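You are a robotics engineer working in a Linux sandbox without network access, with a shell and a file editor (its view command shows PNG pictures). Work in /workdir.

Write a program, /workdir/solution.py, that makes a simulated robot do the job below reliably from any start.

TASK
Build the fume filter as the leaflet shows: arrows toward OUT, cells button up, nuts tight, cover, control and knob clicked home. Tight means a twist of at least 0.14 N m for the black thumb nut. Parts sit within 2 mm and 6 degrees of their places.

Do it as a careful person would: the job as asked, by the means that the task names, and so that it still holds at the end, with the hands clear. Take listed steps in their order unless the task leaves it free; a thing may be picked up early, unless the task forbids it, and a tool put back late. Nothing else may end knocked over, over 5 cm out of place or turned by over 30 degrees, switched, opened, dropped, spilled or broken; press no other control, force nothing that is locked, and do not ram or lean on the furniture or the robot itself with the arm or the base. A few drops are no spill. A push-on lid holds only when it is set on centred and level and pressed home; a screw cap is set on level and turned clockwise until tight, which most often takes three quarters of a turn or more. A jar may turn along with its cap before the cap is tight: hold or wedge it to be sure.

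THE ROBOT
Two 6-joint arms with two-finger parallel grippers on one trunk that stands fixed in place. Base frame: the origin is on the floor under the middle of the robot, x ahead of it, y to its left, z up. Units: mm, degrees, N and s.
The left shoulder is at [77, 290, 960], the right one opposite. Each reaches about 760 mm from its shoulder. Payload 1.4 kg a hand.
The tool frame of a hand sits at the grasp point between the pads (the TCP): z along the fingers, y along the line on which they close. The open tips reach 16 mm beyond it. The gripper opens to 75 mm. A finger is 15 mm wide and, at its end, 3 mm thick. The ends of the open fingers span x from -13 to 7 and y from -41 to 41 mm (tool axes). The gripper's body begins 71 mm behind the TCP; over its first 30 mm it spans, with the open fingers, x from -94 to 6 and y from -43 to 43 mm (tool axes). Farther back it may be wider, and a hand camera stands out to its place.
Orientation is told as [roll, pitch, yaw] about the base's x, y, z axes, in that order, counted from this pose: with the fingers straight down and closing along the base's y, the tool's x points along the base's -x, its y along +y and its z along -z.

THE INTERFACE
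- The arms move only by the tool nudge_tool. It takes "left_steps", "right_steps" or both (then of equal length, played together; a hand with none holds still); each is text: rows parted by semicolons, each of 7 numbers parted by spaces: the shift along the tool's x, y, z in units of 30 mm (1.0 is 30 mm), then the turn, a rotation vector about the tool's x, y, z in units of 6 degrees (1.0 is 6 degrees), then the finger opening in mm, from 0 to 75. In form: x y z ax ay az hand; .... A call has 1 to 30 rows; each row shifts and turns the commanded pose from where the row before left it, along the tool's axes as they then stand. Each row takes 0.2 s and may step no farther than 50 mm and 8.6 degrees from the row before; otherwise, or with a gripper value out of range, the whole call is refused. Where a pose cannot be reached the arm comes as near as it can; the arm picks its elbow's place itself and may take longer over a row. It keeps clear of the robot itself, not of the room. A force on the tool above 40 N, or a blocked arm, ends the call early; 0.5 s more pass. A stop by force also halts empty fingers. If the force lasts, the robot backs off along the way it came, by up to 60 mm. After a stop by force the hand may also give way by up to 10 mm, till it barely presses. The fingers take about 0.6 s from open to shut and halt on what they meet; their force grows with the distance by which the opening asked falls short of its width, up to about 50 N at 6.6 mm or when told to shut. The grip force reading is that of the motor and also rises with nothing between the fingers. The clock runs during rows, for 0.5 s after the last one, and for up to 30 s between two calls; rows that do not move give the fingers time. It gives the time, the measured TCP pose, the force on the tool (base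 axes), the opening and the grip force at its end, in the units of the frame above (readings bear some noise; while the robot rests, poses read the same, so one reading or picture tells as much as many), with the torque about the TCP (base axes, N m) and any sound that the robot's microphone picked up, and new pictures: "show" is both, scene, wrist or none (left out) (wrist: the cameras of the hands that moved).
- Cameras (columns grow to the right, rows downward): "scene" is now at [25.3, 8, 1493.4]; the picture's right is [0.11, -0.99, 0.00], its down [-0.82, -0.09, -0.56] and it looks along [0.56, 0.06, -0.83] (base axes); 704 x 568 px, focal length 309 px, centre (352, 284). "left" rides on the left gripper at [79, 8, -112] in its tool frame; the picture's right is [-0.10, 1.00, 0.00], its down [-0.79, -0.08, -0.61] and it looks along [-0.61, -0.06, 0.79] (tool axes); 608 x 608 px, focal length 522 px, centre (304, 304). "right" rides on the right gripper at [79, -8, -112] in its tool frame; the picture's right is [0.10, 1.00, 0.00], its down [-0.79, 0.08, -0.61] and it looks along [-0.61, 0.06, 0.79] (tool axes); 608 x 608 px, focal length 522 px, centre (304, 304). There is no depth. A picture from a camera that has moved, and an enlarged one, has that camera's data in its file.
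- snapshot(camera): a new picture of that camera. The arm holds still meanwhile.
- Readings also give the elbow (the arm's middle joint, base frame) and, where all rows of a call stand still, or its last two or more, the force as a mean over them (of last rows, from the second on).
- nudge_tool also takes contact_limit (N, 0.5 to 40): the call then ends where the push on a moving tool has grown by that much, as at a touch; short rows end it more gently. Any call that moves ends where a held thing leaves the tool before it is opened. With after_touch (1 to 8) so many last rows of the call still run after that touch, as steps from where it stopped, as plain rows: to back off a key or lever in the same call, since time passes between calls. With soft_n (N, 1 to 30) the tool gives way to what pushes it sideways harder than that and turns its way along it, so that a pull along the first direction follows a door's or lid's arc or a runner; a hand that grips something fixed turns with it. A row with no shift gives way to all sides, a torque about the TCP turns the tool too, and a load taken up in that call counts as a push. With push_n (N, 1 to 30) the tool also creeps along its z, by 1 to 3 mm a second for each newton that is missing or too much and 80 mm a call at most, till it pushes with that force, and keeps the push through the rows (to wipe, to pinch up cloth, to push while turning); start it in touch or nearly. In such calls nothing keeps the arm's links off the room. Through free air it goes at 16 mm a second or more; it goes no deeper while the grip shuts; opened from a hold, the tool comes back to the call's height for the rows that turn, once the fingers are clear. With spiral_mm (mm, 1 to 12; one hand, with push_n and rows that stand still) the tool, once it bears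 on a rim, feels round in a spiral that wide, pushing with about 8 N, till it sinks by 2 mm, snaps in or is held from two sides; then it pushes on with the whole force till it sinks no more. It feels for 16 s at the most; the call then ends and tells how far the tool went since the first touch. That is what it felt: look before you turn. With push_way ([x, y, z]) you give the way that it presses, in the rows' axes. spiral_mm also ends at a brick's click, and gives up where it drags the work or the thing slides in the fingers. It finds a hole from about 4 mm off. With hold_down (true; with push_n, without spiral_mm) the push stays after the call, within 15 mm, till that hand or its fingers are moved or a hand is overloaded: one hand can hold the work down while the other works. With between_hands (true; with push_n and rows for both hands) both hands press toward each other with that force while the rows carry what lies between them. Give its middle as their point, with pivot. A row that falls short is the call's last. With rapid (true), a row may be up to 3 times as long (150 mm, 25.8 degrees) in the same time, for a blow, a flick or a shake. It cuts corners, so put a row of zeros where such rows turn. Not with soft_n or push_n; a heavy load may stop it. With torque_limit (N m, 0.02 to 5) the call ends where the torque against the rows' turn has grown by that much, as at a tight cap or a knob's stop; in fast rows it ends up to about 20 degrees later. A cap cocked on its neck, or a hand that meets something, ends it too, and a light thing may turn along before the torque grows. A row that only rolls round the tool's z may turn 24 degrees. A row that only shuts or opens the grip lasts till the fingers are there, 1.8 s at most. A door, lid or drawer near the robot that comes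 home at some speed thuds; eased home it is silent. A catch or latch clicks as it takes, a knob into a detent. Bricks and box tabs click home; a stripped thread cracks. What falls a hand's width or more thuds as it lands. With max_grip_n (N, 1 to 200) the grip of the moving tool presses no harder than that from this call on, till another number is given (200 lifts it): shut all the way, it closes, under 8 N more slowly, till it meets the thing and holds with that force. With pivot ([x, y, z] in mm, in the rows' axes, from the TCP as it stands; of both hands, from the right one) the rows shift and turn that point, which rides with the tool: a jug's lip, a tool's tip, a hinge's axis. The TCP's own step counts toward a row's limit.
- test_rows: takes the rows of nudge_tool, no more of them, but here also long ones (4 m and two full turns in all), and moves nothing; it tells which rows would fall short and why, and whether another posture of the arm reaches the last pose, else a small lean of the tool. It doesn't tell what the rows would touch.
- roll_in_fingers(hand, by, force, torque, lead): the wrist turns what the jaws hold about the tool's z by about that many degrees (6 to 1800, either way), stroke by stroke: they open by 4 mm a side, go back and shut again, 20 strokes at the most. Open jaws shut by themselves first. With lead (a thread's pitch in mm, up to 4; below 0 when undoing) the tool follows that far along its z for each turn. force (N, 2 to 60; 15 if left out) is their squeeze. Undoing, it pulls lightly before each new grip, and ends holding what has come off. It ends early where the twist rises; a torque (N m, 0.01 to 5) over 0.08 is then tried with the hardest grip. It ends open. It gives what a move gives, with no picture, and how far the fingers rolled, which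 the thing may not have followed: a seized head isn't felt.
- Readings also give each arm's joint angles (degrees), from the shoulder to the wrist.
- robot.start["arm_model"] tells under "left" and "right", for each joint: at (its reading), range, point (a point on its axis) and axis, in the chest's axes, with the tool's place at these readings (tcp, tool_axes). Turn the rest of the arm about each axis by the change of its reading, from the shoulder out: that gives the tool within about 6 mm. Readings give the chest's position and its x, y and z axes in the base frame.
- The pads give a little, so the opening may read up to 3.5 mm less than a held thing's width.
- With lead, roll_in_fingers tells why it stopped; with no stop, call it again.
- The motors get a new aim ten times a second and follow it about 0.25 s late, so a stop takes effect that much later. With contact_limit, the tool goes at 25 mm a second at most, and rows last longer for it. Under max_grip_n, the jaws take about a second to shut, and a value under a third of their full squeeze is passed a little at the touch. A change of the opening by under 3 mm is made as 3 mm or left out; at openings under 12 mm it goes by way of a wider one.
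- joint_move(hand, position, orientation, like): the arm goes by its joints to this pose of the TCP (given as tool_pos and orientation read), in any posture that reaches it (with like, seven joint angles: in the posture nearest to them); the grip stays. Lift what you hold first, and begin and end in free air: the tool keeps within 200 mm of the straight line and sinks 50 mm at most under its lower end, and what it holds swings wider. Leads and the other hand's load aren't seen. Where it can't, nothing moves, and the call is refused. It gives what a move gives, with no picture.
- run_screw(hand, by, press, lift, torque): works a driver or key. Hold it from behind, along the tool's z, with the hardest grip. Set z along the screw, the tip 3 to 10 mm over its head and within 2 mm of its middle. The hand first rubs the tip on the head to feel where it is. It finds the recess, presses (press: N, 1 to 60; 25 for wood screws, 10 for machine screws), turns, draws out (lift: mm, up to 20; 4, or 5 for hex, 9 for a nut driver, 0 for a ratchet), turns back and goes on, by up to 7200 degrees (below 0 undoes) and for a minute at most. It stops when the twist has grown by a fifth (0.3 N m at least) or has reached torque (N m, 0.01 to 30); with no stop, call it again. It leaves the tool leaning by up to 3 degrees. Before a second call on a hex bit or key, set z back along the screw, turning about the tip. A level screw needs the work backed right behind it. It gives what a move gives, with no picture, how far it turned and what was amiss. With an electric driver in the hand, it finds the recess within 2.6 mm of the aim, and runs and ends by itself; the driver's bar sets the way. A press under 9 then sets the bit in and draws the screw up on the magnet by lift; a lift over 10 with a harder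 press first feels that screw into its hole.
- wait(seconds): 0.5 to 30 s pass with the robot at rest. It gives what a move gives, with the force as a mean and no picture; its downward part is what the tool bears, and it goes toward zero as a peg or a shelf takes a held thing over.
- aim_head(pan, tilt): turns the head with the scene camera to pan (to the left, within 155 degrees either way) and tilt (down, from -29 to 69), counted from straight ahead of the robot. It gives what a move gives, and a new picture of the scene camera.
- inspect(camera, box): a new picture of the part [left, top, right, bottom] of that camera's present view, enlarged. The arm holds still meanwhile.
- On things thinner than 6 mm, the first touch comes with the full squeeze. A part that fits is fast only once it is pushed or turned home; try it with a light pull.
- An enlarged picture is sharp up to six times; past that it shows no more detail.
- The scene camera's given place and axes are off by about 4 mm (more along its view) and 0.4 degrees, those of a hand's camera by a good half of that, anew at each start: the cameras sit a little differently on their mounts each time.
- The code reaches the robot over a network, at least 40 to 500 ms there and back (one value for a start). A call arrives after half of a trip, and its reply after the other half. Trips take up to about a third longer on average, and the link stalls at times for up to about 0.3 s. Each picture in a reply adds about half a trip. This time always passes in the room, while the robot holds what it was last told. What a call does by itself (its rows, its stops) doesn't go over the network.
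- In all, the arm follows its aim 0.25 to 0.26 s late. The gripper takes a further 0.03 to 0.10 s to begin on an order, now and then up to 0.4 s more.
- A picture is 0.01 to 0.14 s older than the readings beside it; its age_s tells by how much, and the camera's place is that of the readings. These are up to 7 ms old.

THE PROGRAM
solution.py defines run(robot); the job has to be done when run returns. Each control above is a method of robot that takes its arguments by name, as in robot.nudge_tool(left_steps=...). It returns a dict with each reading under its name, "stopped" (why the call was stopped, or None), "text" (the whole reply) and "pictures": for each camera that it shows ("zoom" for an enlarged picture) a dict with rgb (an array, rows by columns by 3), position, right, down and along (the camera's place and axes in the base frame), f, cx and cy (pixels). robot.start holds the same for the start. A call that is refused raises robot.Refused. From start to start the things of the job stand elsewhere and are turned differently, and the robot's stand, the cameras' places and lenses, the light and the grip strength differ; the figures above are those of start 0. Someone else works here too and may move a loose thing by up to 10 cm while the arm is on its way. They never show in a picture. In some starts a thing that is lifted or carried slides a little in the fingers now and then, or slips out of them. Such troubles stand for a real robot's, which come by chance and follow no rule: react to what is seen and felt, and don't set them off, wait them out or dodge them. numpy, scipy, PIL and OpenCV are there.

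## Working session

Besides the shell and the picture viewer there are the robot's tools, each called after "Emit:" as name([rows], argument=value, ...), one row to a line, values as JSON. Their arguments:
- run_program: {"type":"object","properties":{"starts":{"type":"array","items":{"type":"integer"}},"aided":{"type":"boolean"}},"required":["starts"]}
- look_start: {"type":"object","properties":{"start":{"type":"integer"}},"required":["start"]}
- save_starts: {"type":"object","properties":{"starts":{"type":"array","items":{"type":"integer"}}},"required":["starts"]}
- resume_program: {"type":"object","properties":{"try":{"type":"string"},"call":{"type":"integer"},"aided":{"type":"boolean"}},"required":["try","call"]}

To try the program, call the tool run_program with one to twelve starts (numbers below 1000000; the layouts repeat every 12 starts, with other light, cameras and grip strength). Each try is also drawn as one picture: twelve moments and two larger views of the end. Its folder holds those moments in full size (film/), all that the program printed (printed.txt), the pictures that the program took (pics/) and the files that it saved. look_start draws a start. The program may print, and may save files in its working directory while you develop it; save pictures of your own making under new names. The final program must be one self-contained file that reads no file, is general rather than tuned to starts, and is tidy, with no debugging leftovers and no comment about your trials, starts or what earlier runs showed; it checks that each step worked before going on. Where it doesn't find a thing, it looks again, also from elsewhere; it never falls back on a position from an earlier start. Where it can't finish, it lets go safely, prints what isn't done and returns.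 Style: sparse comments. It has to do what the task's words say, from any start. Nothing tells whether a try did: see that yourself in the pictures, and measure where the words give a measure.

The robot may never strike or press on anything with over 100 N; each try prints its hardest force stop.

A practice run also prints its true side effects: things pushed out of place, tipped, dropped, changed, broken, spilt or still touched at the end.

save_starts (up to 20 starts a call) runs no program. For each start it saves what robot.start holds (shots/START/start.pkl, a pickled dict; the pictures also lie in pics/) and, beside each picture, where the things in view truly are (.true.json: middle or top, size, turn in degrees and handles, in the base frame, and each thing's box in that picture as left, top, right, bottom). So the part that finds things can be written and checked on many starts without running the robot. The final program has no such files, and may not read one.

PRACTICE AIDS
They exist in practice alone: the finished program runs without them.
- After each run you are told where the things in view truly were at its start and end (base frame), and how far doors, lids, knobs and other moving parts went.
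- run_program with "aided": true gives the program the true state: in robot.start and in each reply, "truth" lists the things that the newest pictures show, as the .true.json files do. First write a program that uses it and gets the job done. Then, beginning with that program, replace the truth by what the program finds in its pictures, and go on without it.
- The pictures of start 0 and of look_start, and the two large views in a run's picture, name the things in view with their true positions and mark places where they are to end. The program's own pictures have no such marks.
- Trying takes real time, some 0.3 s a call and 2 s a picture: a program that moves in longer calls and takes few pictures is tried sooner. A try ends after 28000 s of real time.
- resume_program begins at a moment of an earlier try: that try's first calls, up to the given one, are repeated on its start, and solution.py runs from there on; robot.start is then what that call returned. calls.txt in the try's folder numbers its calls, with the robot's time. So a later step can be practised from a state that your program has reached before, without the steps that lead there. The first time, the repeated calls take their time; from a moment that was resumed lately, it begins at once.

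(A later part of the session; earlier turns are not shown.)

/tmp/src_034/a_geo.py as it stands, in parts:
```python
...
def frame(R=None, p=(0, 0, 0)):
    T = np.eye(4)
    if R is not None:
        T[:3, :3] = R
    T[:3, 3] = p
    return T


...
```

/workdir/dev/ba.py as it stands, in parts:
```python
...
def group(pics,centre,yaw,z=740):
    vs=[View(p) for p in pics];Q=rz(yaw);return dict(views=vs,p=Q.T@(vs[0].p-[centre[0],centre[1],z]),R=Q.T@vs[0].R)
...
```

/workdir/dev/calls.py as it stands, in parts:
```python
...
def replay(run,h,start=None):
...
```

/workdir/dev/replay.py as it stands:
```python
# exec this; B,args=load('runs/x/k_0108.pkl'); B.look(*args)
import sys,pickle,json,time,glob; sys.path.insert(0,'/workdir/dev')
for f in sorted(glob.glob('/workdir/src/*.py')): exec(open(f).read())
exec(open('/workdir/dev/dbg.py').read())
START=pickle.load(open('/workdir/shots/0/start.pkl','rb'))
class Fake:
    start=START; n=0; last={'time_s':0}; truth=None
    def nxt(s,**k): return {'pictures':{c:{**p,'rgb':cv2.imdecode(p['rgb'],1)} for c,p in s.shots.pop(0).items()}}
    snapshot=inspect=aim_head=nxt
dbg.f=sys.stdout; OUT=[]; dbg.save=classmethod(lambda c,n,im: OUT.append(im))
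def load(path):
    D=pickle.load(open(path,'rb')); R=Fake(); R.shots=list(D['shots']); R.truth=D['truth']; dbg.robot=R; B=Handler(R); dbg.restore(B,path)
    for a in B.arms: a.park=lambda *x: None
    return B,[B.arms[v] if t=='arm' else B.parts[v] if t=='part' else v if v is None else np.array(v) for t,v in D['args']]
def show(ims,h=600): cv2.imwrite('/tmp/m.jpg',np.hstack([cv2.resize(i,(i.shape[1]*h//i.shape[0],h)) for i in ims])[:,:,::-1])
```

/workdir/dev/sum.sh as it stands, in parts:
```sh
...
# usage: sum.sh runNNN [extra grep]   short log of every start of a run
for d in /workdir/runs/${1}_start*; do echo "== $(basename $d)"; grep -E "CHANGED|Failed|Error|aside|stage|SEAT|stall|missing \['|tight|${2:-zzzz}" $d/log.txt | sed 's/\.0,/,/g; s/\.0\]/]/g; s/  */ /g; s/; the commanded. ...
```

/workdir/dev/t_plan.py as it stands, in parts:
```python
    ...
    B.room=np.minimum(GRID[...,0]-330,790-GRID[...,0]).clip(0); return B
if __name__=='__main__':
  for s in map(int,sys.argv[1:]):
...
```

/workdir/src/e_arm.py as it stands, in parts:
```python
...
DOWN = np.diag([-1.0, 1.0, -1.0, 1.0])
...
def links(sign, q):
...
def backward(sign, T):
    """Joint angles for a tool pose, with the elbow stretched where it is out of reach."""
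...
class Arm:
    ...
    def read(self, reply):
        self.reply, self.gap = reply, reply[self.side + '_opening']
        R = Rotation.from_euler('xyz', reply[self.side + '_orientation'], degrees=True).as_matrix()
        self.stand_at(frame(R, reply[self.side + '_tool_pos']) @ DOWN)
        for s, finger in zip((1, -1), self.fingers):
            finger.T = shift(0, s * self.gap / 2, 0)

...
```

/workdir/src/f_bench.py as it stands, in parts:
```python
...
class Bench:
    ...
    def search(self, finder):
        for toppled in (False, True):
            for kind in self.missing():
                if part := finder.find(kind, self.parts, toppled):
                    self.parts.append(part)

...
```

Emit:
run_program(starts=[2,4,5,7], aided=true)

```text
start 2: the program ran to its end; ended at 687 s after 519 calls; force stops 0; side effects: none; picture: runs/035_start2/film.png
truly, at the start (base frame, mm): filter base middle [559.0, 47.0, 780.0], turned -99.0 degrees; filter grille middle [500.0, 342.0, 765.0], turned -66.0 degrees; dust filter middle [570.0, 190.0, 765.0], turned -121.0 degrees; pleated filter middle [601.0, 322.0, 765.0], turned -121.0 degrees; carbon cartridge middle [391.0, 270.0, 765.0], turned -58.0 degrees; carbon cartridge middle [669.0, 209.0, 765.0], turned -75.0 degrees; filter fan middle [560.0, 258.0, 765.0], turned -56.0 degrees; filter grille middle [650.0, 163.0, 765.0], turned -103.0 degrees; filter hood middle [621.0, -162.0, 764.0], turned -96.0 degrees; damper ring middle [520.0, -99.0, 744.0], turned -92.0 degrees; battery cell middle [386.0, 54.0, 758.0], turned -75.0 degrees; damper ring middle [517.0, -172.0, 744.0], turned -114.0 degrees; battery cell middle [401.0, 99.0, 758.0], turned -72.0 degrees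; black thumb nut middle [643.0, -320.0, 747.0], turned -113.0 degrees; black thumb nut middle [553.0, -314.0, 747.0], turned -124.0 degrees; cell cover middle [444.0, -223.0, 752.0], turned -106.0 degrees
truly, at the end (base frame, mm): filter base middle [559.0, 47.0, 780.0], turned -99.0 degrees; filter grille middle [476.0, 373.0, 745.0], turned -140.0 degrees; dust filter middle [568.0, 190.0, 765.0], turned -121.0 degrees; pleated filter middle [599.0, 321.0, 765.0], turned -121.0 degrees; carbon cartridge middle [390.0, 270.0, 765.0], turned -57.0 degrees; carbon cartridge middle [669.0, 208.0, 765.0], turned -75.0 degrees; filter fan middle [537.0, 285.0, 750.0], turned -56.0 degrees; filter grille middle [648.0, 166.0, 765.0], turned -103.0 degrees; filter hood middle [614.0, -166.0, 764.0], turned -96.0 degrees; damper ring middle [517.0, -100.0, 744.0], turned -92.0 degrees; battery cell middle [383.0, 56.0, 758.0], turned -75.0 degrees; damper ring middle [514.0, -173.0, 744.0], turned -114.0 degrees; battery cell middle [377.0, 86.0, 749.0], turned -43.0 degrees; black thumb nut middle [642.0, -321.0, 747.0], turned -112.0 degrees; black thumb nut middle [552.0, -313.0, 747.0], turned -125.0 degrees; cell cover middle [443.0, -223.0, 752.0], turned -105.0 degrees

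start 4: the program ran to its end; ended at 731 s after 489 calls; force stops 0; side effects: none; picture: runs/035_start4/film.png
truly, at the start (base frame, mm): filter base middle [594.0, 56.0, 780.0], turned -97.0 degrees; filter grille middle [531.0, 347.0, 765.0], turned -98.0 degrees; dust filter middle [450.0, 196.0, 765.0], turned -66.0 degrees; pleated filter middle [496.0, 443.0, 765.0], turned -59.0 degrees; carbon cartridge middle [459.0, 316.0, 765.0], turned -94.0 degrees; carbon cartridge middle [561.0, 201.0, 765.0], turned -118.0 degrees; filter fan middle [676.0, 247.0, 765.0], turned -85.0 degrees; filter grille middle [606.0, 326.0, 765.0], turned -72.0 degrees; filter hood middle [646.0, -138.0, 764.0], turned -64.0 degrees; damper ring middle [485.0, -123.0, 744.0], turned -105.0 degrees; battery cell middle [368.0, 94.0, 758.0], turned -114.0 degrees; damper ring middle [527.0, -125.0, 744.0], turned -98.0 degrees; battery cell middle [475.0, 134.0, 758.0], turned -121.0 degrees; black thumb nut middle [521.0, -217.0, 747.0], turned -60.0 degrees; black thumb nut middle [571.0, -297.0, 747.0], turned -91.0 degrees; cell cover middle [451.0, -276.0, 752.0], turned -88.0 degrees
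truly, at the end (base frame, mm): filter base middle [594.0, 56.0, 780.0], turned -97.0 degrees; filter grille middle [528.0, 344.0, 765.0], turned -99.0 degrees; dust filter middle [449.0, 194.0, 765.0], turned -66.0 degrees; pleated filter middle [512.0, 411.0, 752.0], turned -61.0 degrees; carbon cartridge middle [457.0, 316.0, 765.0], turned -94.0 degrees; carbon cartridge middle [573.0, 232.0, 747.0], turned 68.0 degrees; filter fan middle [673.0, 247.0, 765.0], turned -86.0 degrees; filter grille middle [604.0, 326.0, 765.0], turned -72.0 degrees; filter hood middle [639.0, -139.0, 764.0], turned -64.0 degrees; damper ring middle [485.0, -125.0, 744.0], turned -106.0 degrees; battery cell middle [367.0, 95.0, 758.0], turned -114.0 degrees; damper ring middle [526.0, -127.0, 744.0], turned -98.0 degrees; battery cell middle [472.0, 135.0, 758.0], turned -120.0 degrees; black thumb nut middle [575.0, -191.0, 747.0], turned -63.0 degrees; black thumb nut middle [565.0, -294.0, 747.0], turned -92.0 degrees; cell cover middle [450.0, -276.0, 752.0], turned -88.0 degrees

start 5: the program ran to its end; ended at 476 s after 264 calls; force stops 1, the hardest at 54 N; side effects: fume cover is still touched; picture: runs/035_start5/film.png
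truly, at the start (base frame, mm): filter base middle [555.0, 21.0, 780.0], turned -59.0 degrees; filter grille middle [588.0, 335.0, 765.0], turned -75.0 degrees; dust filter middle [414.0, 207.0, 765.0], turned -108.0 degrees; pleated filter middle [658.0, 330.0, 765.0], turned -87.0 degrees; carbon cartridge middle [455.0, 289.0, 765.0], turned -56.0 degrees; carbon cartridge middle [560.0, 242.0, 765.0], turned -96.0 degrees; filter fan middle [666.0, 181.0, 765.0], turned -74.0 degrees; filter grille middle [735.0, 252.0, 765.0], turned -65.0 degrees; filter hood middle [692.0, -213.0, 764.0], turned -94.0 degrees; damper ring middle [501.0, -140.0, 744.0], turned -108.0 degrees; battery cell middle [557.0, 156.0, 758.0], turned -57.0 degrees; damper ring middle [575.0, -174.0, 744.0], turned -72.0 degrees; battery cell middle [473.0, 159.0, 758.0], turned -120.0 degrees; black thumb nut middle [576.0, -280.0, 747.0], turned -65.0 degrees; black thumb nut middle [398.0, -313.0, 747.0], turned -65.0 degrees; cell cover middle [469.0, -318.0, 752.0], turned -77.0 degrees
truly, at the end (base frame, mm): filter base middle [555.0, 21.0, 780.0], turned -59.0 degrees; filter grille middle [588.0, 335.0, 765.0], turned -75.0 degrees; dust filter middle [414.0, 207.0, 765.0], turned -108.0 degrees; pleated filter middle [658.0, 330.0, 765.0], turned -87.0 degrees; carbon cartridge middle [455.0, 289.0, 765.0], turned -56.0 degrees; carbon cartridge middle [560.0, 242.0, 765.0], turned -96.0 degrees; filter fan middle [666.0, 181.0, 765.0], turned -74.0 degrees; filter grille middle [735.0, 252.0, 765.0], turned -65.0 degrees; filter hood middle [692.0, -213.0, 764.0], turned -94.0 degrees; damper ring middle [501.0, -140.0, 744.0], turned -108.0 degrees; battery cell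 middle [557.0, 156.0, 758.0], turned -57.0 degrees; damper ring middle [575.0, -174.0, 744.0], turned -72.0 degrees; battery cell middle [421.0, 357.0, 749.0], turned -2.0 degrees; black thumb nut middle [576.0, -280.0, 747.0], turned -65.0 degrees; black thumb nut middle [423.0, -228.0, 746.0], turned -20.0 degrees; cell cover middle [377.0, -320.0, 752.0], turned -90.0 degrees
^^^^^^^^^^^^^^^^^^^^^^^^^^^^^^^^^^^^^^^^^^^^^^^^^^^^^^
  File "solution.py", line 824, in send
    raise Changed(stop)
<run_path>.Changed: stopped in row 3 (right hand): the force on the tool passed its limit at 54 N (the readings are from after the stop); the commanded pose is now the measured one

start 7: the program ran to its end; ended at 932 s after 558 calls; force stops 1, the hardest at 49 N; side effects: none; picture: runs/035_start7/film.png
truly, at the start (base frame, mm): filter base middle [619.0, 21.0, 780.0], turned -99.0 degrees; filter grille middle [438.0, 332.0, 765.0], turned -86.0 degrees; dust filter middle [480.0, 275.0, 765.0], turned -106.0 degrees; pleated filter middle [553.0, 247.0, 765.0], turned -95.0 degrees; carbon cartridge middle [383.0, 289.0, 765.0], turned -55.0 degrees; carbon cartridge middle [616.0, 205.0, 765.0], turned -104.0 degrees; filter fan middle [652.0, 288.0, 765.0], turned -80.0 degrees; filter grille middle [610.0, 157.0, 765.0], turned -65.0 degrees; filter hood middle [668.0, -189.0, 764.0], turned -97.0 degrees; damper ring middle [501.0, -102.0, 744.0], turned -99.0 degrees; battery cell middle [493.0, 40.0, 758.0], turned -66.0 degrees; damper ring middle [416.0, -154.0, 744.0], turned -119.0 degrees; battery cell middle [517.0, 200.0, 758.0], turned -75.0 degrees; black thumb nut middle [624.0, -322.0, 747.0], turned -116.0 degrees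; black thumb nut middle [434.0, -310.0, 747.0], turned -122.0 degrees; cell cover middle [469.0, -253.0, 752.0], turned -89.0 degrees
truly, at the end (base frame, mm):
```

```bash
cd /workdir; for s in 2 4 5 7; do echo == $s; grep -E "DROP|LAID|lay |CHANGED|Failed|Error|missing \['" runs/035_start$s/log.txt | sed 's/np.float64//g; s/array//g; s/  */ /g; s/; the commanded.*//' | cut -c1-150; done
```

```text
== 2
 19 24 CHANGED the grille is not where it was
 49 64 DROP lean 0 grille [505.6 342.8 755.7] (([-29.6, 30.2, -10.7]), -140.0, 90, [740.0, 750.0])
 72 98 DROP lean 0 cell [392.9 54.3 747.7] (([-9.9, 1.7, 10.3]), -75.0, 0, [740.0, 775.0])
 100 138 DROP lean 41 carbon cartridge [674.8 210.1 755.7] (([-5.8, -2.1, 9.3]), -75.0, 0, [740.0, 790.0])
 129 179 DROP lean 0 knob [412.1 -25.9 737.7] None
 139 189 CHANGED the thumb nut is not where it was
 149 201 CHANGED the thumb nut is not where it was
 159 213 CHANGED the thumb nut is not where it was
 195 266 DROP lean 10 thumb nut [ 559.1 -313.6 737.2] (([-7.1, 0.6, 9.8]), -125.0, 0, [740.0, 753.0])
 224 304 DROP lean 10 fan [566. 257.8 755.7] (([-29. , 27.2, -5.7]), -56.0, 90, [740.0, 760.0])
 248 335 DROP lean 10 damper ring [ 523.2 -172.3 734.7] (([-9.2, -0.7, 9.3]), -114.0, 0, [740.0, 748.0])
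 277 376 DROP lean 0 cell cover [ 451.6 -223.8 742.7] (([-8.6, 0.8, 9.3]), -105.0, 0, [740.0, 764.0])
 300 405 DROP lean 0 speed control [441.1 -79.8 740.7] None
 329 445 DROP lean 20 dust filter [575.5 189.7 755.7] (([-7.5, 0.3, 9.3]), -121.0, 0, [740.0, 790.0])
 339 456 CHANGED the fan is not where it was
 364 492 DROP lean 20 pleated filter [606.4 322.9 755.7] (([-7.4, -1.9, 9.3]), -121.0, 0, [740.0, 790.0])
 387 523 DROP lean 0 cell [406.4 99.4 747.7] (([-29.4, -13.4, 1.3]), -43.0, 90, [739.0, 759.0])
 411 556 DROP lean 36 grille [655.9 166. 755.7] (([-7.9, -0. , 9.3]), -103.0, 0, [740.0, 790.0])
 433 583 DROP lean 0 carbon cartridge [396.1 272. 755.7] (([-6.1, -2. , 9.3]), -57.0, 0, [740.0, 790.0])
 460 617 DROP lean 30 thumb nut [ 651.3 -321.1 737.2] (([-9.3, 0.1, 9.8]), -112.0, 0, [740.0, 753.0])
 485 651 DROP lean 10 damper ring [526.4 -98. 734.7] (([-9.4, -2. , 9.3]), -92.0, 0, [740.0, 748.0])
 512 682 DROP lean 30 hood [ 631.9 -162.3 754.2] (([-17.9, -3.7, 9.8]), -96.0, 0, [740.0, 787.0])
== 4
 39 58 DROP lean 10 grille [526.5 346.6 757.3] (([ 1.5, -2.6, 7.7]), -99.0, 0, [740.0, 790.0])
 65 98 DROP lean 0 cell [473.3 135.2 749.3] (([-1.3, -0.2, 8.7]), -120.0, 0, [740.0, 775.0])
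 87 129 DROP lean 0 carbon cartridge [455.1 317.7 757.3] (([ 1.9, -1.7, 7.7]), -94.0, 0, [740.0, 790.0])
 117 174 DROP lean 0 knob [425.4 -44.1 739.3] None
 157 249 DROP lean 10 thumb nut [ 572.7 -297.2 738.8] (([-4.7, 1.2, 8.2]), -91.0, 0, [740.0, 753.0])
 186 291 DROP lean 41 fan [672.9 251.4 757.3] (([ 0.1, -4.4, 7.7]), -86.0, 0, [740.0, 790.0])
 211 328 DROP lean 10 damper ring [ 529. -125.2 736.3] (([-3. , -1.8, 7.7]), -98.0, 0, [740.0, 748.0])
 236 367 DROP lean 0 cell cover [ 453.7 -276.3 744.3] (([-3.7, 0.3, 7.7]), -88.0, 0, [740.0, 764.0])
 259 400 DROP lean 0 speed control [ 395.4 -107.5 742.3] None
 282 434 DROP lean 0 dust filter [448.8 195.9 757.3] (([ 0.2, -1.9, 7.7]), -66.0, 0, [740.0, 790.0])
 309 470 DROP lean 10 pleated filter [492.6 444.3 757.3] (([ 19.4, -33.3, -5.3]), -61.0, 90, [740.0, 764.0])
 332 504 DROP lean 0 cell [367. 94.4 749.3] (([0. , 0.6, 8.7]), -114.0, 0, [740.0, 775.0])
 356 539 DROP lean 30 grille [602.5 327.5 757.3] (([ 1.5, -1.5, 7.7]), -72.0, 0, [740.0, 790.0])
 380 575 DROP lean 20 carbon cartridge [559.3 202.5 757.3] (([ 13.7, 29.5, -10.3]), 68.0, 90, [740.0, 755.0])
 396 595 CHANGED the thumb nut is not where it was
 426 645 DROP lean 10 thumb nut [ 568.5 -295.4 738.8] (([-3.5, 1.4, 8.2]), -92.0, 0, [740.0, 753.0])
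 452 681 DROP lean 0 damper ring [ 487.7 -123.6 736.3] (([-2.7, -1.4, 7.7]), -106.0, 0, [740.0, 748.0])
 482 725 DROP lean 36 hood [ 649.9 -136.7 755.8] (([-10.9, -2.3, 8.2]), -64.0, 0, [740.0, 787.0])
== 5
 16 15 lay cell 7.21 0.99
 51 80 LAID cell [419.2 358.1 747. ] (([ 1.8, -1.1, 2. ]), -2.0, 90, [737.0, 761.0])
 51 80 lay knob 9.56 2.19
 91 153 CHANGED after lay the knob is not where it was
 94 160 LAID knob [453.5 -83.1 748.2] None
 94 160 lay knob 6.33 0.74
 141 244 LAID knob [ 425.1 -153.9 745. ] None
 141 244 lay thumb nut 6.48 0.93
 181 319 LAID thumb nut [ 427.9 -226.8 749.1] (([-2.9, -4.2, 1.9]), 2.0, 90, [736.0, 766.0])
 181 319 lay thumb nut 10.15 1.16
 220 393 LAID thumb nut [ 425.1 -226.6 744.5] (([-2.1, -1.4, 1.5]), -20.0, 180, [740.0, 753.0])
 220 393 lay cell cover 8.54 0.52
 227 404 CHANGED the cell cover is not where it was
 235 414 lay cell cover 8.81 0.51
 255 458 CHANGED stopped in row 27 (right hand): the arm was blocked
== 7
 16 14 lay cell 7.38 0.89
 54 81 LAID cell [425.5 403.6 747. ] (([2.5, 2.4, 2. ]), 3.0, 90, [738.0, 760.0])
 54 81 lay knob 7.51 1.73
 98 158 LAID knob [430. -71.2 748.1] None
 98 158 lay knob 6.45 0.73
 141 235 LAID knob [430.6 -73.4 745. ] None
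 141 235 lay thumb nut 6.71 0.62
 161 275 CHANGED stopped in row 21 (right hand): the arm was blocked (forearm on something outside)
 182 307 lay thumb nut 6.58 0.92
 225 384 LAID thumb nut [ 408. -293.6 749. ] (([-4. , 3.6, 2. ]), -154.0, 90, [737.0, 765.0])
 225 384 lay thumb nut 9.18 1.04
 265 452 LAID thumb nut [ 413.5 -291.7 744.5] (([-4.5, 5.7, 4.5]), -135.0, 167, [739.0, 758.0])
 265 452 lay cell cover 8.94 0.51
 302 516 LAID cell cover [ 484.8 -246.6 751.5] (([-15.8, -6.4, 0.5]), -89.0, 0, [740.0, 764.0])
 302 516 lay cell cover 6.56 0.69
 332 566 CHANGED stopped in row 4 (right hand): the force on the tool passed its limit at 49 N (the readings are from after the stop)
 354 601 lay cell cover 6.65 0.73
 357 608 CHANGED after lay the thumb nut is not where it was
 360 612 LAID cell cover [ 485. -243.5 751.5] (([-16. , -9.5, 0.5]), -89.0, 0, [740.0, 764.0])
 360 612 lay speed control 5.88 0.40
 397 676 LAID speed control [ 465.4 -350. 753. ] None
 397 676 lay damper ring None 1.84
 397 676 lay damper ring None 2.14
 397 676 lay grille 8.86 0.57
 444 756 LAID grille [455.1 198. 743. ] (([-17.1, 134. , 22. ]), -86.0, 0, [740.0, 790.0])
 444 756 lay fan None 0.09
 444 756 lay pleated filter 12.02 0.61
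 481 812 LAID pleated filter [522.6 355.4 750. ] (([ 30.4, -108.4, 15. ]), -95.0, 0, [740.0, 790.0])
 481 812 lay dust filter 7.92 0.49
 515 867 LAID dust filter [451.9 92.6 744. ] (([ 28.1, 182.4, 21. ]), -106.0, 0, [740.0, 790.0])
 515 867 lay carbon cartridge None 0.09
 515 867 lay carbon cartridge 7.61 0.42
 551 927 LAID carbon cartridge [501.3 480.7 745.5] (([-118.3, -191.7, 19.5]), -55.0, 0, [740.0, 790.0])
```

```bash
cd /workdir; cat > /tmp/m.py <<'E'
import sys,cv2,numpy as np
def grid(files,cols,w=None,crop=None,out='/tmp/m.jpg'):
    ims=[]
    for f in files:
        im=cv2.imread(f) if isinstance(f,str) else f
        if crop: h,ww=im.shape[:2]; im=im[int(h*(.5-crop/2)):int(h*(.5+crop/2)),int(ww*(.5-crop/2)):int(ww*(.5+crop/2))]
        if w: im=cv2.resize(im,(w,im.shape[0]*w//im.shape[1]),interpolation=cv2.INTER_AREA if w<im.shape[1] else cv2.INTER_CUBIC)
        if isinstance(f,str): cv2.putText(im,f.split('start')[-1][:-4],(3,12),0,.4,(0,255,255))
        ims.append(im)
    H=max(i.shape[0] for i in ims); W=max(i.shape[1] for i in ims)
    ims=[cv2.copyMakeBorder(i,0,H-i.shape[0],0,W-i.shape[1],0) for i in ims]
    while len(ims)%cols: ims.append(ims[0]*0)
    cv2.imwrite(out,np.vstack([np.hstack(ims[i:i+cols]) for i in range(0,len(ims),cols)]),[1,90])
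if __name__=='__main__': grid(sys.argv[4:],int(sys.argv[1]),int(sys.argv[2]),float(sys.argv[3]))
E
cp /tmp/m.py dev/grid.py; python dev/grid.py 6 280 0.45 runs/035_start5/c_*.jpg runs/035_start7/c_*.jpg
```

```text
(no output)
```

View /tmp/m.jpg

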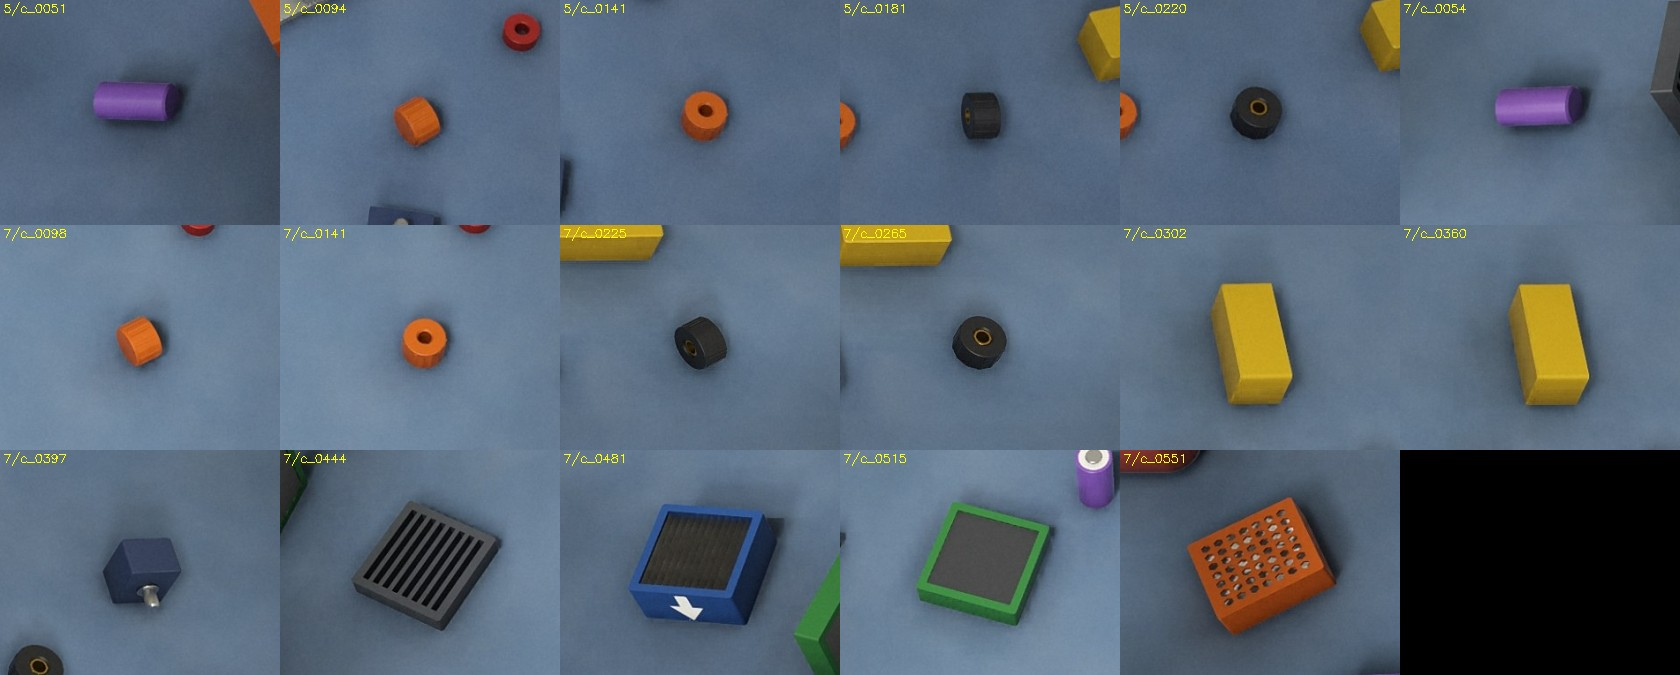

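```bash
cd /workdir; cat > /tmp/a.py <<'E'
exec(open('/workdir/dev/replay.py').read())
for s in (5,7):
    C=pickle.load(open(f'/workdir/runs/035_start{s}/calls.pkl','rb'))
    for i,(n,kw,r) in enumerate(C):
        if r.get('stopped'):
            for j in (i-1,i):
                r=C[j][2]
                if 'right_tool_pos' not in r: continue
                q=np.array(r['right_joint angles'])[[0,1,3,4,5,6]]
                T=frame(Rotation.from_euler('xyz',r['right_orientation'],degrees=True).as_matrix(),r['right_tool_pos'])@DOWN
                L=links(-1,backward(-1,T))
                print(s,j+1,C[j][0],r['right_tool_pos'],r['right_orientation'],backward(-1,T).round(0),'wrist',L[3][:3,3].round(),L[4][:3,3].round(),'F',r['right_wrist_force'],(r['stopped'] or '')[:90])
E
python /tmp/a.py; grep -E -B7 -A3 "blocked|passed its" runs/035_start5/log.txt | cut -c1-170 | head -30;  python dev/grid.py 2 760 1 runs/035_start5/film/$(ls runs/035_start5/film | tail -1) runs/035_start5/s_0016.jpg; ls runs/035_start5/film
```

```text
5 254 joint_move [375.9, -320.2, 873.2] [-0.5, -36.7, 1.5] [ -5.  -6. 141.   9.  87.  -5.] wrist [ 268. -317. 1092.] [ 312. -320. 1033.] F [1.0, -0.1, 0.2] 
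5 255 nudge_tool [435.5, -397.7, 882.5] [4.9, 37.5, -81.7] [-32.  53.  65.  84.  59.  45.] wrist [ 465. -549. 1056.] [ 441. -534.  987.] F [2.2, -0.4, -0.7] stopped in row 27 (right hand): the arm was blocked; the commanded pose is now the measure
5 263 nudge_tool [373.8, -320.7, 764.3] [-0.2, -36.6, 1.1] [ -5.  18. 151. -25.  87.  -5.] wrist [ 266. -318.  984.] [ 310. -321.  924.] F [-13.9, 1.0, 26.9] 
5 264 nudge_tool [375.7, -320.7, 762.9] [-0.3, -37.3, 1.2] [ -5.  18. 151. -27.  87.  -5.] wrist [ 265. -317.  981.] [ 310. -321.  922.] F [-2.4, 0.5, 4.5] stopped in row 3 (right hand): the force on the tool passed its limit at 54 N (the reading
7 160 joint_move [618.4, -322.9, 865.8] [1.0, -39.1, -1.4] [-3. 43. 78. 20. 88. -1.] wrist [ 501. -322. 1080.] [ 548. -324. 1023.] F [-0.2, -0.3, -0.8] 
7 161 nudge_tool [506.1, -417.1, 888.5] [15.9, 27.5, -74.7] [-29.  61.  44.  83.  59.  48.] wrist [ 500. -543. 1083.] [ 492. -538. 1010.] F [-2.9, 2.4, -0.1] stopped in row 21 (right hand): the arm was blocked (forearm on something outside); the co
7 331 nudge_tool [467.8, -239.7, 766.8] [2.2, -48.9, -0.2] [ 10.  31. 138. -38.  95.   7.] wrist [ 317. -255.  958.] [ 371. -246.  909.] F [-17.9, -1.3, 25.1] 
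7 332 nudge_tool [479.9, -238.3, 763.2] [2.4, -51.9, -0.3] [ 10.  34. 138. -43.  96.   6.] wrist [ 319. -255.  946.] [ 376. -245.  900.] F [3.3, 1.0, -2.7] stopped in row 4 (right hand): the force on the tool passed its limit at 49 N (the reading
 245   436   look r [ 1.8  1.1 -0.7  0.7  0.2  0.1] hood:0.49[-5.6 -2.2 -0.  -0.  -0.1  1. ] thum:0.93 thum:0.63[-2.  -1.5 -0.  -0.   0.   0.4] cell:0.94
 245   436  landed [ 4.4 -0.  -0.7  0.6  0.1  0.6] 1.26
 248   444   settle [ 0.  -0.7 -0.7] 0.40 [-0.1  0.3 -0.4  0.5 -0.  -0.1] [ -5.  12. 149. -17.  87.  -5.]
 249   444   look r [ 0.9  0.2 -0.2  0.1  0.1  0. ] hood:0.49[-5.6 -1.7 -0.  -0.  -0.1  1.2] thum:0.92 thum:0.61 cell:0.94
 249   444  landed [ 0.3 -0.8 -0.6  0.1  0.5  0. ] 0.44
 250   445  take cell cover [-0.4 -0.8  0.9  0.1  0.5  0. ]
 252   448  gap 52.20 53.00 25.70
 255   458    > nudge_tool the right forearm leant on something, up to 18 N | stopped in row 27 (right hand): the arm was blocked; the commanded pose is now the measured 
 255   458 CHANGED stopped in row 27 (right hand): the arm was blocked; the commanded pose is now the measured one
 260   470   settle [-2.4  0.5 -2.2] 0.41 [ 0.   0.3  0.   0.3 -0.   0.3] [ -5.  14. 150. -19.  87.  -5.]
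 264   476    > nudge_tool stopped in row 3 (right hand): the force on the tool passed its limit at 54 N (the readings are from after the stop); the commanded pose is now
 264   476 Traceback (most recent call last):
  File "solution.py", line 1721, in attempt
    return action(*arguments)
--
    self.follow(self.leads(self.q, path, np.full(6, np.nan), pace), **options)
    ~~~~~~~~~~~^^^^^^^^^^^^^^^^^^^^^^^^^^^^^^^^^^^^^^^^^^^^^^^^^^^^^^^^^^^^^^^
  File "solution.py", line 845, in follow
    self.send([forward(self.sign, q) for q in aims + aims[-1:] * 2], **options)
    ~~~~~~~~~^^^^^^^^^^^^^^^^^^^^^^^^^^^^^^^^^^^^^^^^^^^^^^^^^^^^^^^^^^^^^^^^^^
  File "solution.py", line 824, in send
    raise Changed(stop)
<run_path>.Changed: stopped in row 27 (right hand): the arm was blocked; the commanded pose is now the measured one

During handling of the above exception, another exception occurred:

--
    self.follow([self.joints(raised(self.hand.T, -h * (k + 1) / n)) + lead for k in range(n)])
    ~~~~~~~~~~~^^^^^^^^^^^^^^^^^^^^^^^^^^^^^^^^^^^^^^^^^^^^^^^^^^^^^^^^^^^^^^^^^^^^^^^^^^^^^^^
  File "solution.py", line 845, in follow
00_0s.png
01_15s.png
02_39s.png
03_67s.png
04_91s.png
05_120s.png
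06_160s.png
07_201s.png
08_252s.png
09_319s.png
10_394s.png
11_476s.png
```

View /workdir/runs/035_start5/film.png

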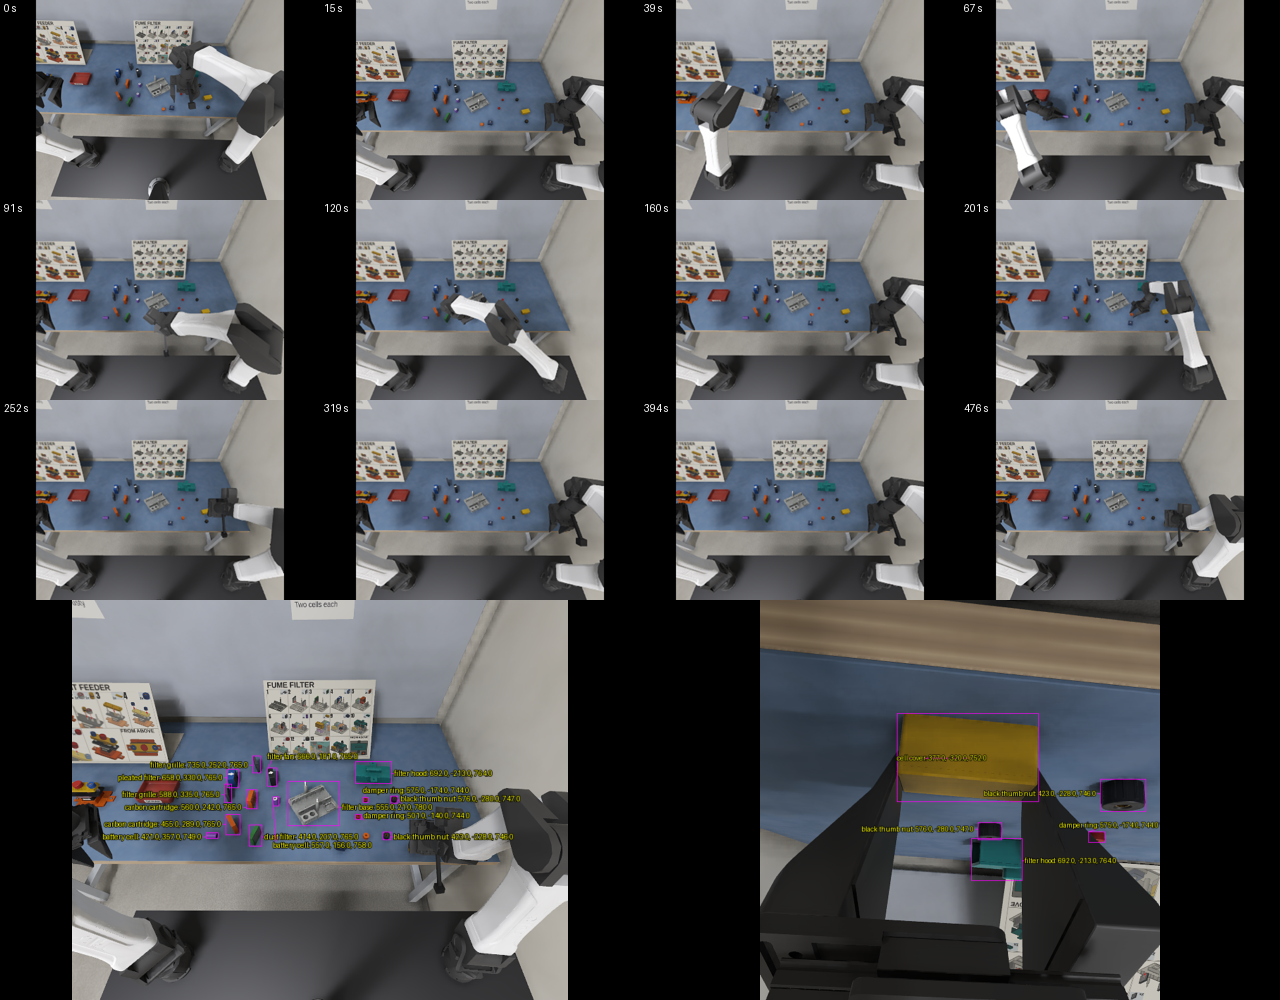

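```bash
cd /workdir; cat > /tmp/a.py <<'E'
exec(open('/workdir/dev/replay.py').read())
import re
for d in ('035_start5','035_start7','034_start1','034_start3'):
    C=pickle.load(open(f'/workdir/runs/{d}/calls.pkl','rb')); L=open(f'/workdir/runs/{d}/log.txt').read().split('\n')
    n=0
    for a,b in zip(L,L[1:]):
        if 'settle' in a and 'settle' not in b and int(b.split()[0])-int(a.split()[0])>4 and n<9:
            i=int(a.split()[0])-1; side='left' if 'left_steps' in C[i][1] else 'right'; out=[]; n+=1
            z0=C[i][2][side+'_tool_pos'][2]
            for j in range(i,i+9):
                if 'max_grip_n' in C[j][1] or C[j][0]!='nudge_tool': break
                r=C[j][2]; out.append('%.1f/%.0f'%(r[side+'_tool_pos'][2]-z0,(r.get(side+'_mean force') or [0,0,99])[2]))
            print(d,i+1,side[0],np.round(C[i][2][side+'_orientation'][:2]),re.search(r'\[.*?\]',a).group()[-5:-1],' '.join(out))
E
python /tmp/a.py
```

```text
035_start5 37 l [-1. 39.] -0.3 0.0/2 -8.7/2 -12.9/4 -14.3/6 -14.7/10 -12.7/2
035_start5 81 r [ 4. 38.]  0.5 0.0/2 -6.6/2 -13.9/4 -14.4/7 -13.2/0
035_start5 129 r [  1. -43.] -4.  0.0/2 -3.4/6 -4.1/10 -3.5/1
035_start5 167 r [ 3. 38.]  1.4 0.0/2 -7.8/2 -11.7/5 -12.2/7 -12.8/10 -11.0/-0
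035_start5 208 r [ 2. 33.]  0.9 0.0/2 -10.3/2 -10.9/6 -9.9/1
035_start7 40 l [-1. 38.]  0.7 0.0/1 -9.4/2 -12.6/3 -14.7/6 -15.1/9 -13.5/1
035_start7 85 r [-3. 37.]  0.3 0.0/1 -8.4/1 -10.0/5 -10.9/8 -8.9/1
035_start7 128 r [  2. -46.] -3.6 0.0/2 -4.8/5 -5.9/15 -6.7/10 -4.8/0
035_start7 166 r [  1. -40.]  0.8 0.0/2 -9.1/2 -10.2/5 -11.0/10 -8.8/3
035_start7 211 r [ 1. 38.]  0.6 0.0/1 -8.1/2 -12.0/4 -12.6/6 -13.3/8 -11.6/-0
035_start7 252 r [ 2. 34.]  3.  0.0/2 -8.5/2 -12.7/4 -13.6/6 -11.9/-1
035_start7 289 r [-3. 32.] -0.4 0.0/2 -7.6/2 -10.2/5 -11.1/7 -9.3/1
035_start7 327 r [  2. -47.] -0.  0.0/3 -7.1/2 -11.0/11 -12.1/18 -13.4/26 -17.0/24 93.2/-3
035_start7 338 r [ 2. 30.] -1.6 0.0/2 -7.0/2 -11.9/4 -12.6/6 -11.3/1
034_start1 38 r [-1. -1.] -0.7 0.0/2 -7.6/2 -11.8/4 -12.4/7 -10.7/1
034_start1 76 l [  1. -10.] -3.  0.0/2 -5.0/5 -5.5/9 -4.4/1
034_start1 166 l [ -0. -30.] -1.6 0.0/2 -6.3/4 -7.1/11 -5.9/1
034_start1 204 l [ -0. -53.] -4.5 0.0/3 -4.2/5 -5.4/13 -6.2/15 -4.4/3
034_start1 314 l [ -3. -22.] -1.8 0.0/2 -7.9/2 -8.6/6 -7.5/2
034_start1 446 l [ -2. -11.] -0.8 0.0/1 -8.6/2 -9.8/6 -10.3/10 -8.9/2
034_start1 958 r [-1. -2.]  0.2 0.0/2 -7.9/2 -13.8/3 -14.4/8 -12.6/1
034_start1 1063 r [-1. -9.] -0.5 0.0/2 -7.4/2 -12.4/6 -13.1/10 -11.2/2
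034_start1 1245 r [-1. -4.]  0.  0.0/2 -6.9/2 -12.6/6 -13.4/9 -11.6/2
034_start3 35 r [ 1. -0.] -1.  0.0/2 -7.1/2 -8.1/7 -7.1/1
034_start3 60 r [0. 0.] -0.2 0.0/2 -7.9/2 -10.6/6 -11.0/8 -9.5/1
034_start3 96 r [  1. -10.] -0.9 0.0/2 -7.0/2 -9.6/5 -10.2/9 -8.9/1
034_start3 200 l [  2. -46.] -4.6 0.0/2 -6.4/4 -7.4/15 -8.4/21 -6.3/3
034_start3 292 l [ -3. -12.] -0.6 0.0/2 -8.0/2 -10.2/6 -10.8/12 -9.2/2
034_start3 393 l [  0. -46.] -2.7 0.0/3 -7.9/3 -9.5/9 -10.7/14 -8.9/3
034_start3 456 l [ -2. -21.] -2.1 0.0/2 -8.3/2 -9.8/6 -10.6/11 -9.0/2
034_start3 733 r [ 1. -6.] -0.4 0.0/2 -8.6/2 -9.9/6 -10.4/12 -8.9/2
034_start3 804 r [ 1. -1.]  8.5 0.0/3 -2.0/6 -3.7/10 -2.1/0
```

```bash
cd /workdir; awk '$1>=266 && $1<=302' runs/035_start7/log.txt | cut -c1-170; python dev/grid.py 4 400 1 $(ls runs/035_start7/l_02[789]*.jpg runs/035_start7/l_030*.jpg | tail -4)
```

```text
 268   457   look r [ 0.2 -1.2  1.   0.3 -0.1 -0. ] base:0.47[ 0.2  1.5 -0.   0.   0.  -2.3] hood:0.62 cell:0.97 damp:0.86 damp:0.91 spee:0.78 thum:0.97 thum:0.81
 271   464   settle [-3.7 -1.2 -1.1] 1.23 [-0.1 -0.3  0.6  0.2 -0.1  0.1] [  8.  23. 135. -22.  95.   7.]
 274   471   settle [ 2.  -1.1  1. ] 0.87 [-0.2  0.1 -0.4  0.3  0.  -0.1] [  8.  24. 134. -21.  95.   7.]
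 275   471   look r [ 0.2  0.8 -0.5  0.1 -0.1  0.2] base:0.55[ 0.1 -3.7 -0.   0.  -0.  -2.2] hood:0.63 cell:0.98 thum:0.99
 275   471  landed [ 2.4  0.1  0.8 -0.1 -0.2  0.1] 0.70
 277   473  take cell cover [ 0.5  0.3 -0.1 -0.  -0.3  0. ]
 279   476  gap 52.30 53.00 26.70
 283   485   look r [ 0.9 -0.   0.7  0.1  0.4 -0.1] hood:0.74 cell:0.98 damp:0.92 spee:0.69 thum:0.80
 289   496   settle [-1.4 -0.3 -0.4] 0.24 [ 0.1 -0.1  0.4 -0.1  0.1  0.2] [ 26.  63.  70.  62. 120. -59.]
 299   509   look r [-0.1 -0.6 -0.   0.2 -0.2  0. ] cell:0.45 damp:0.94[-2.   0.5  0.  -0.   0.   0.1] damp:0.95 spee:0.64 thum:0.78
 302   516 LAID cell cover [ 484.8 -246.6  751.5] (array([-15.8,  -6.4,   0.5]), -89.0, 0, [740.0, 764.0])
 302   516 lay cell cover 6.56 0.69
```

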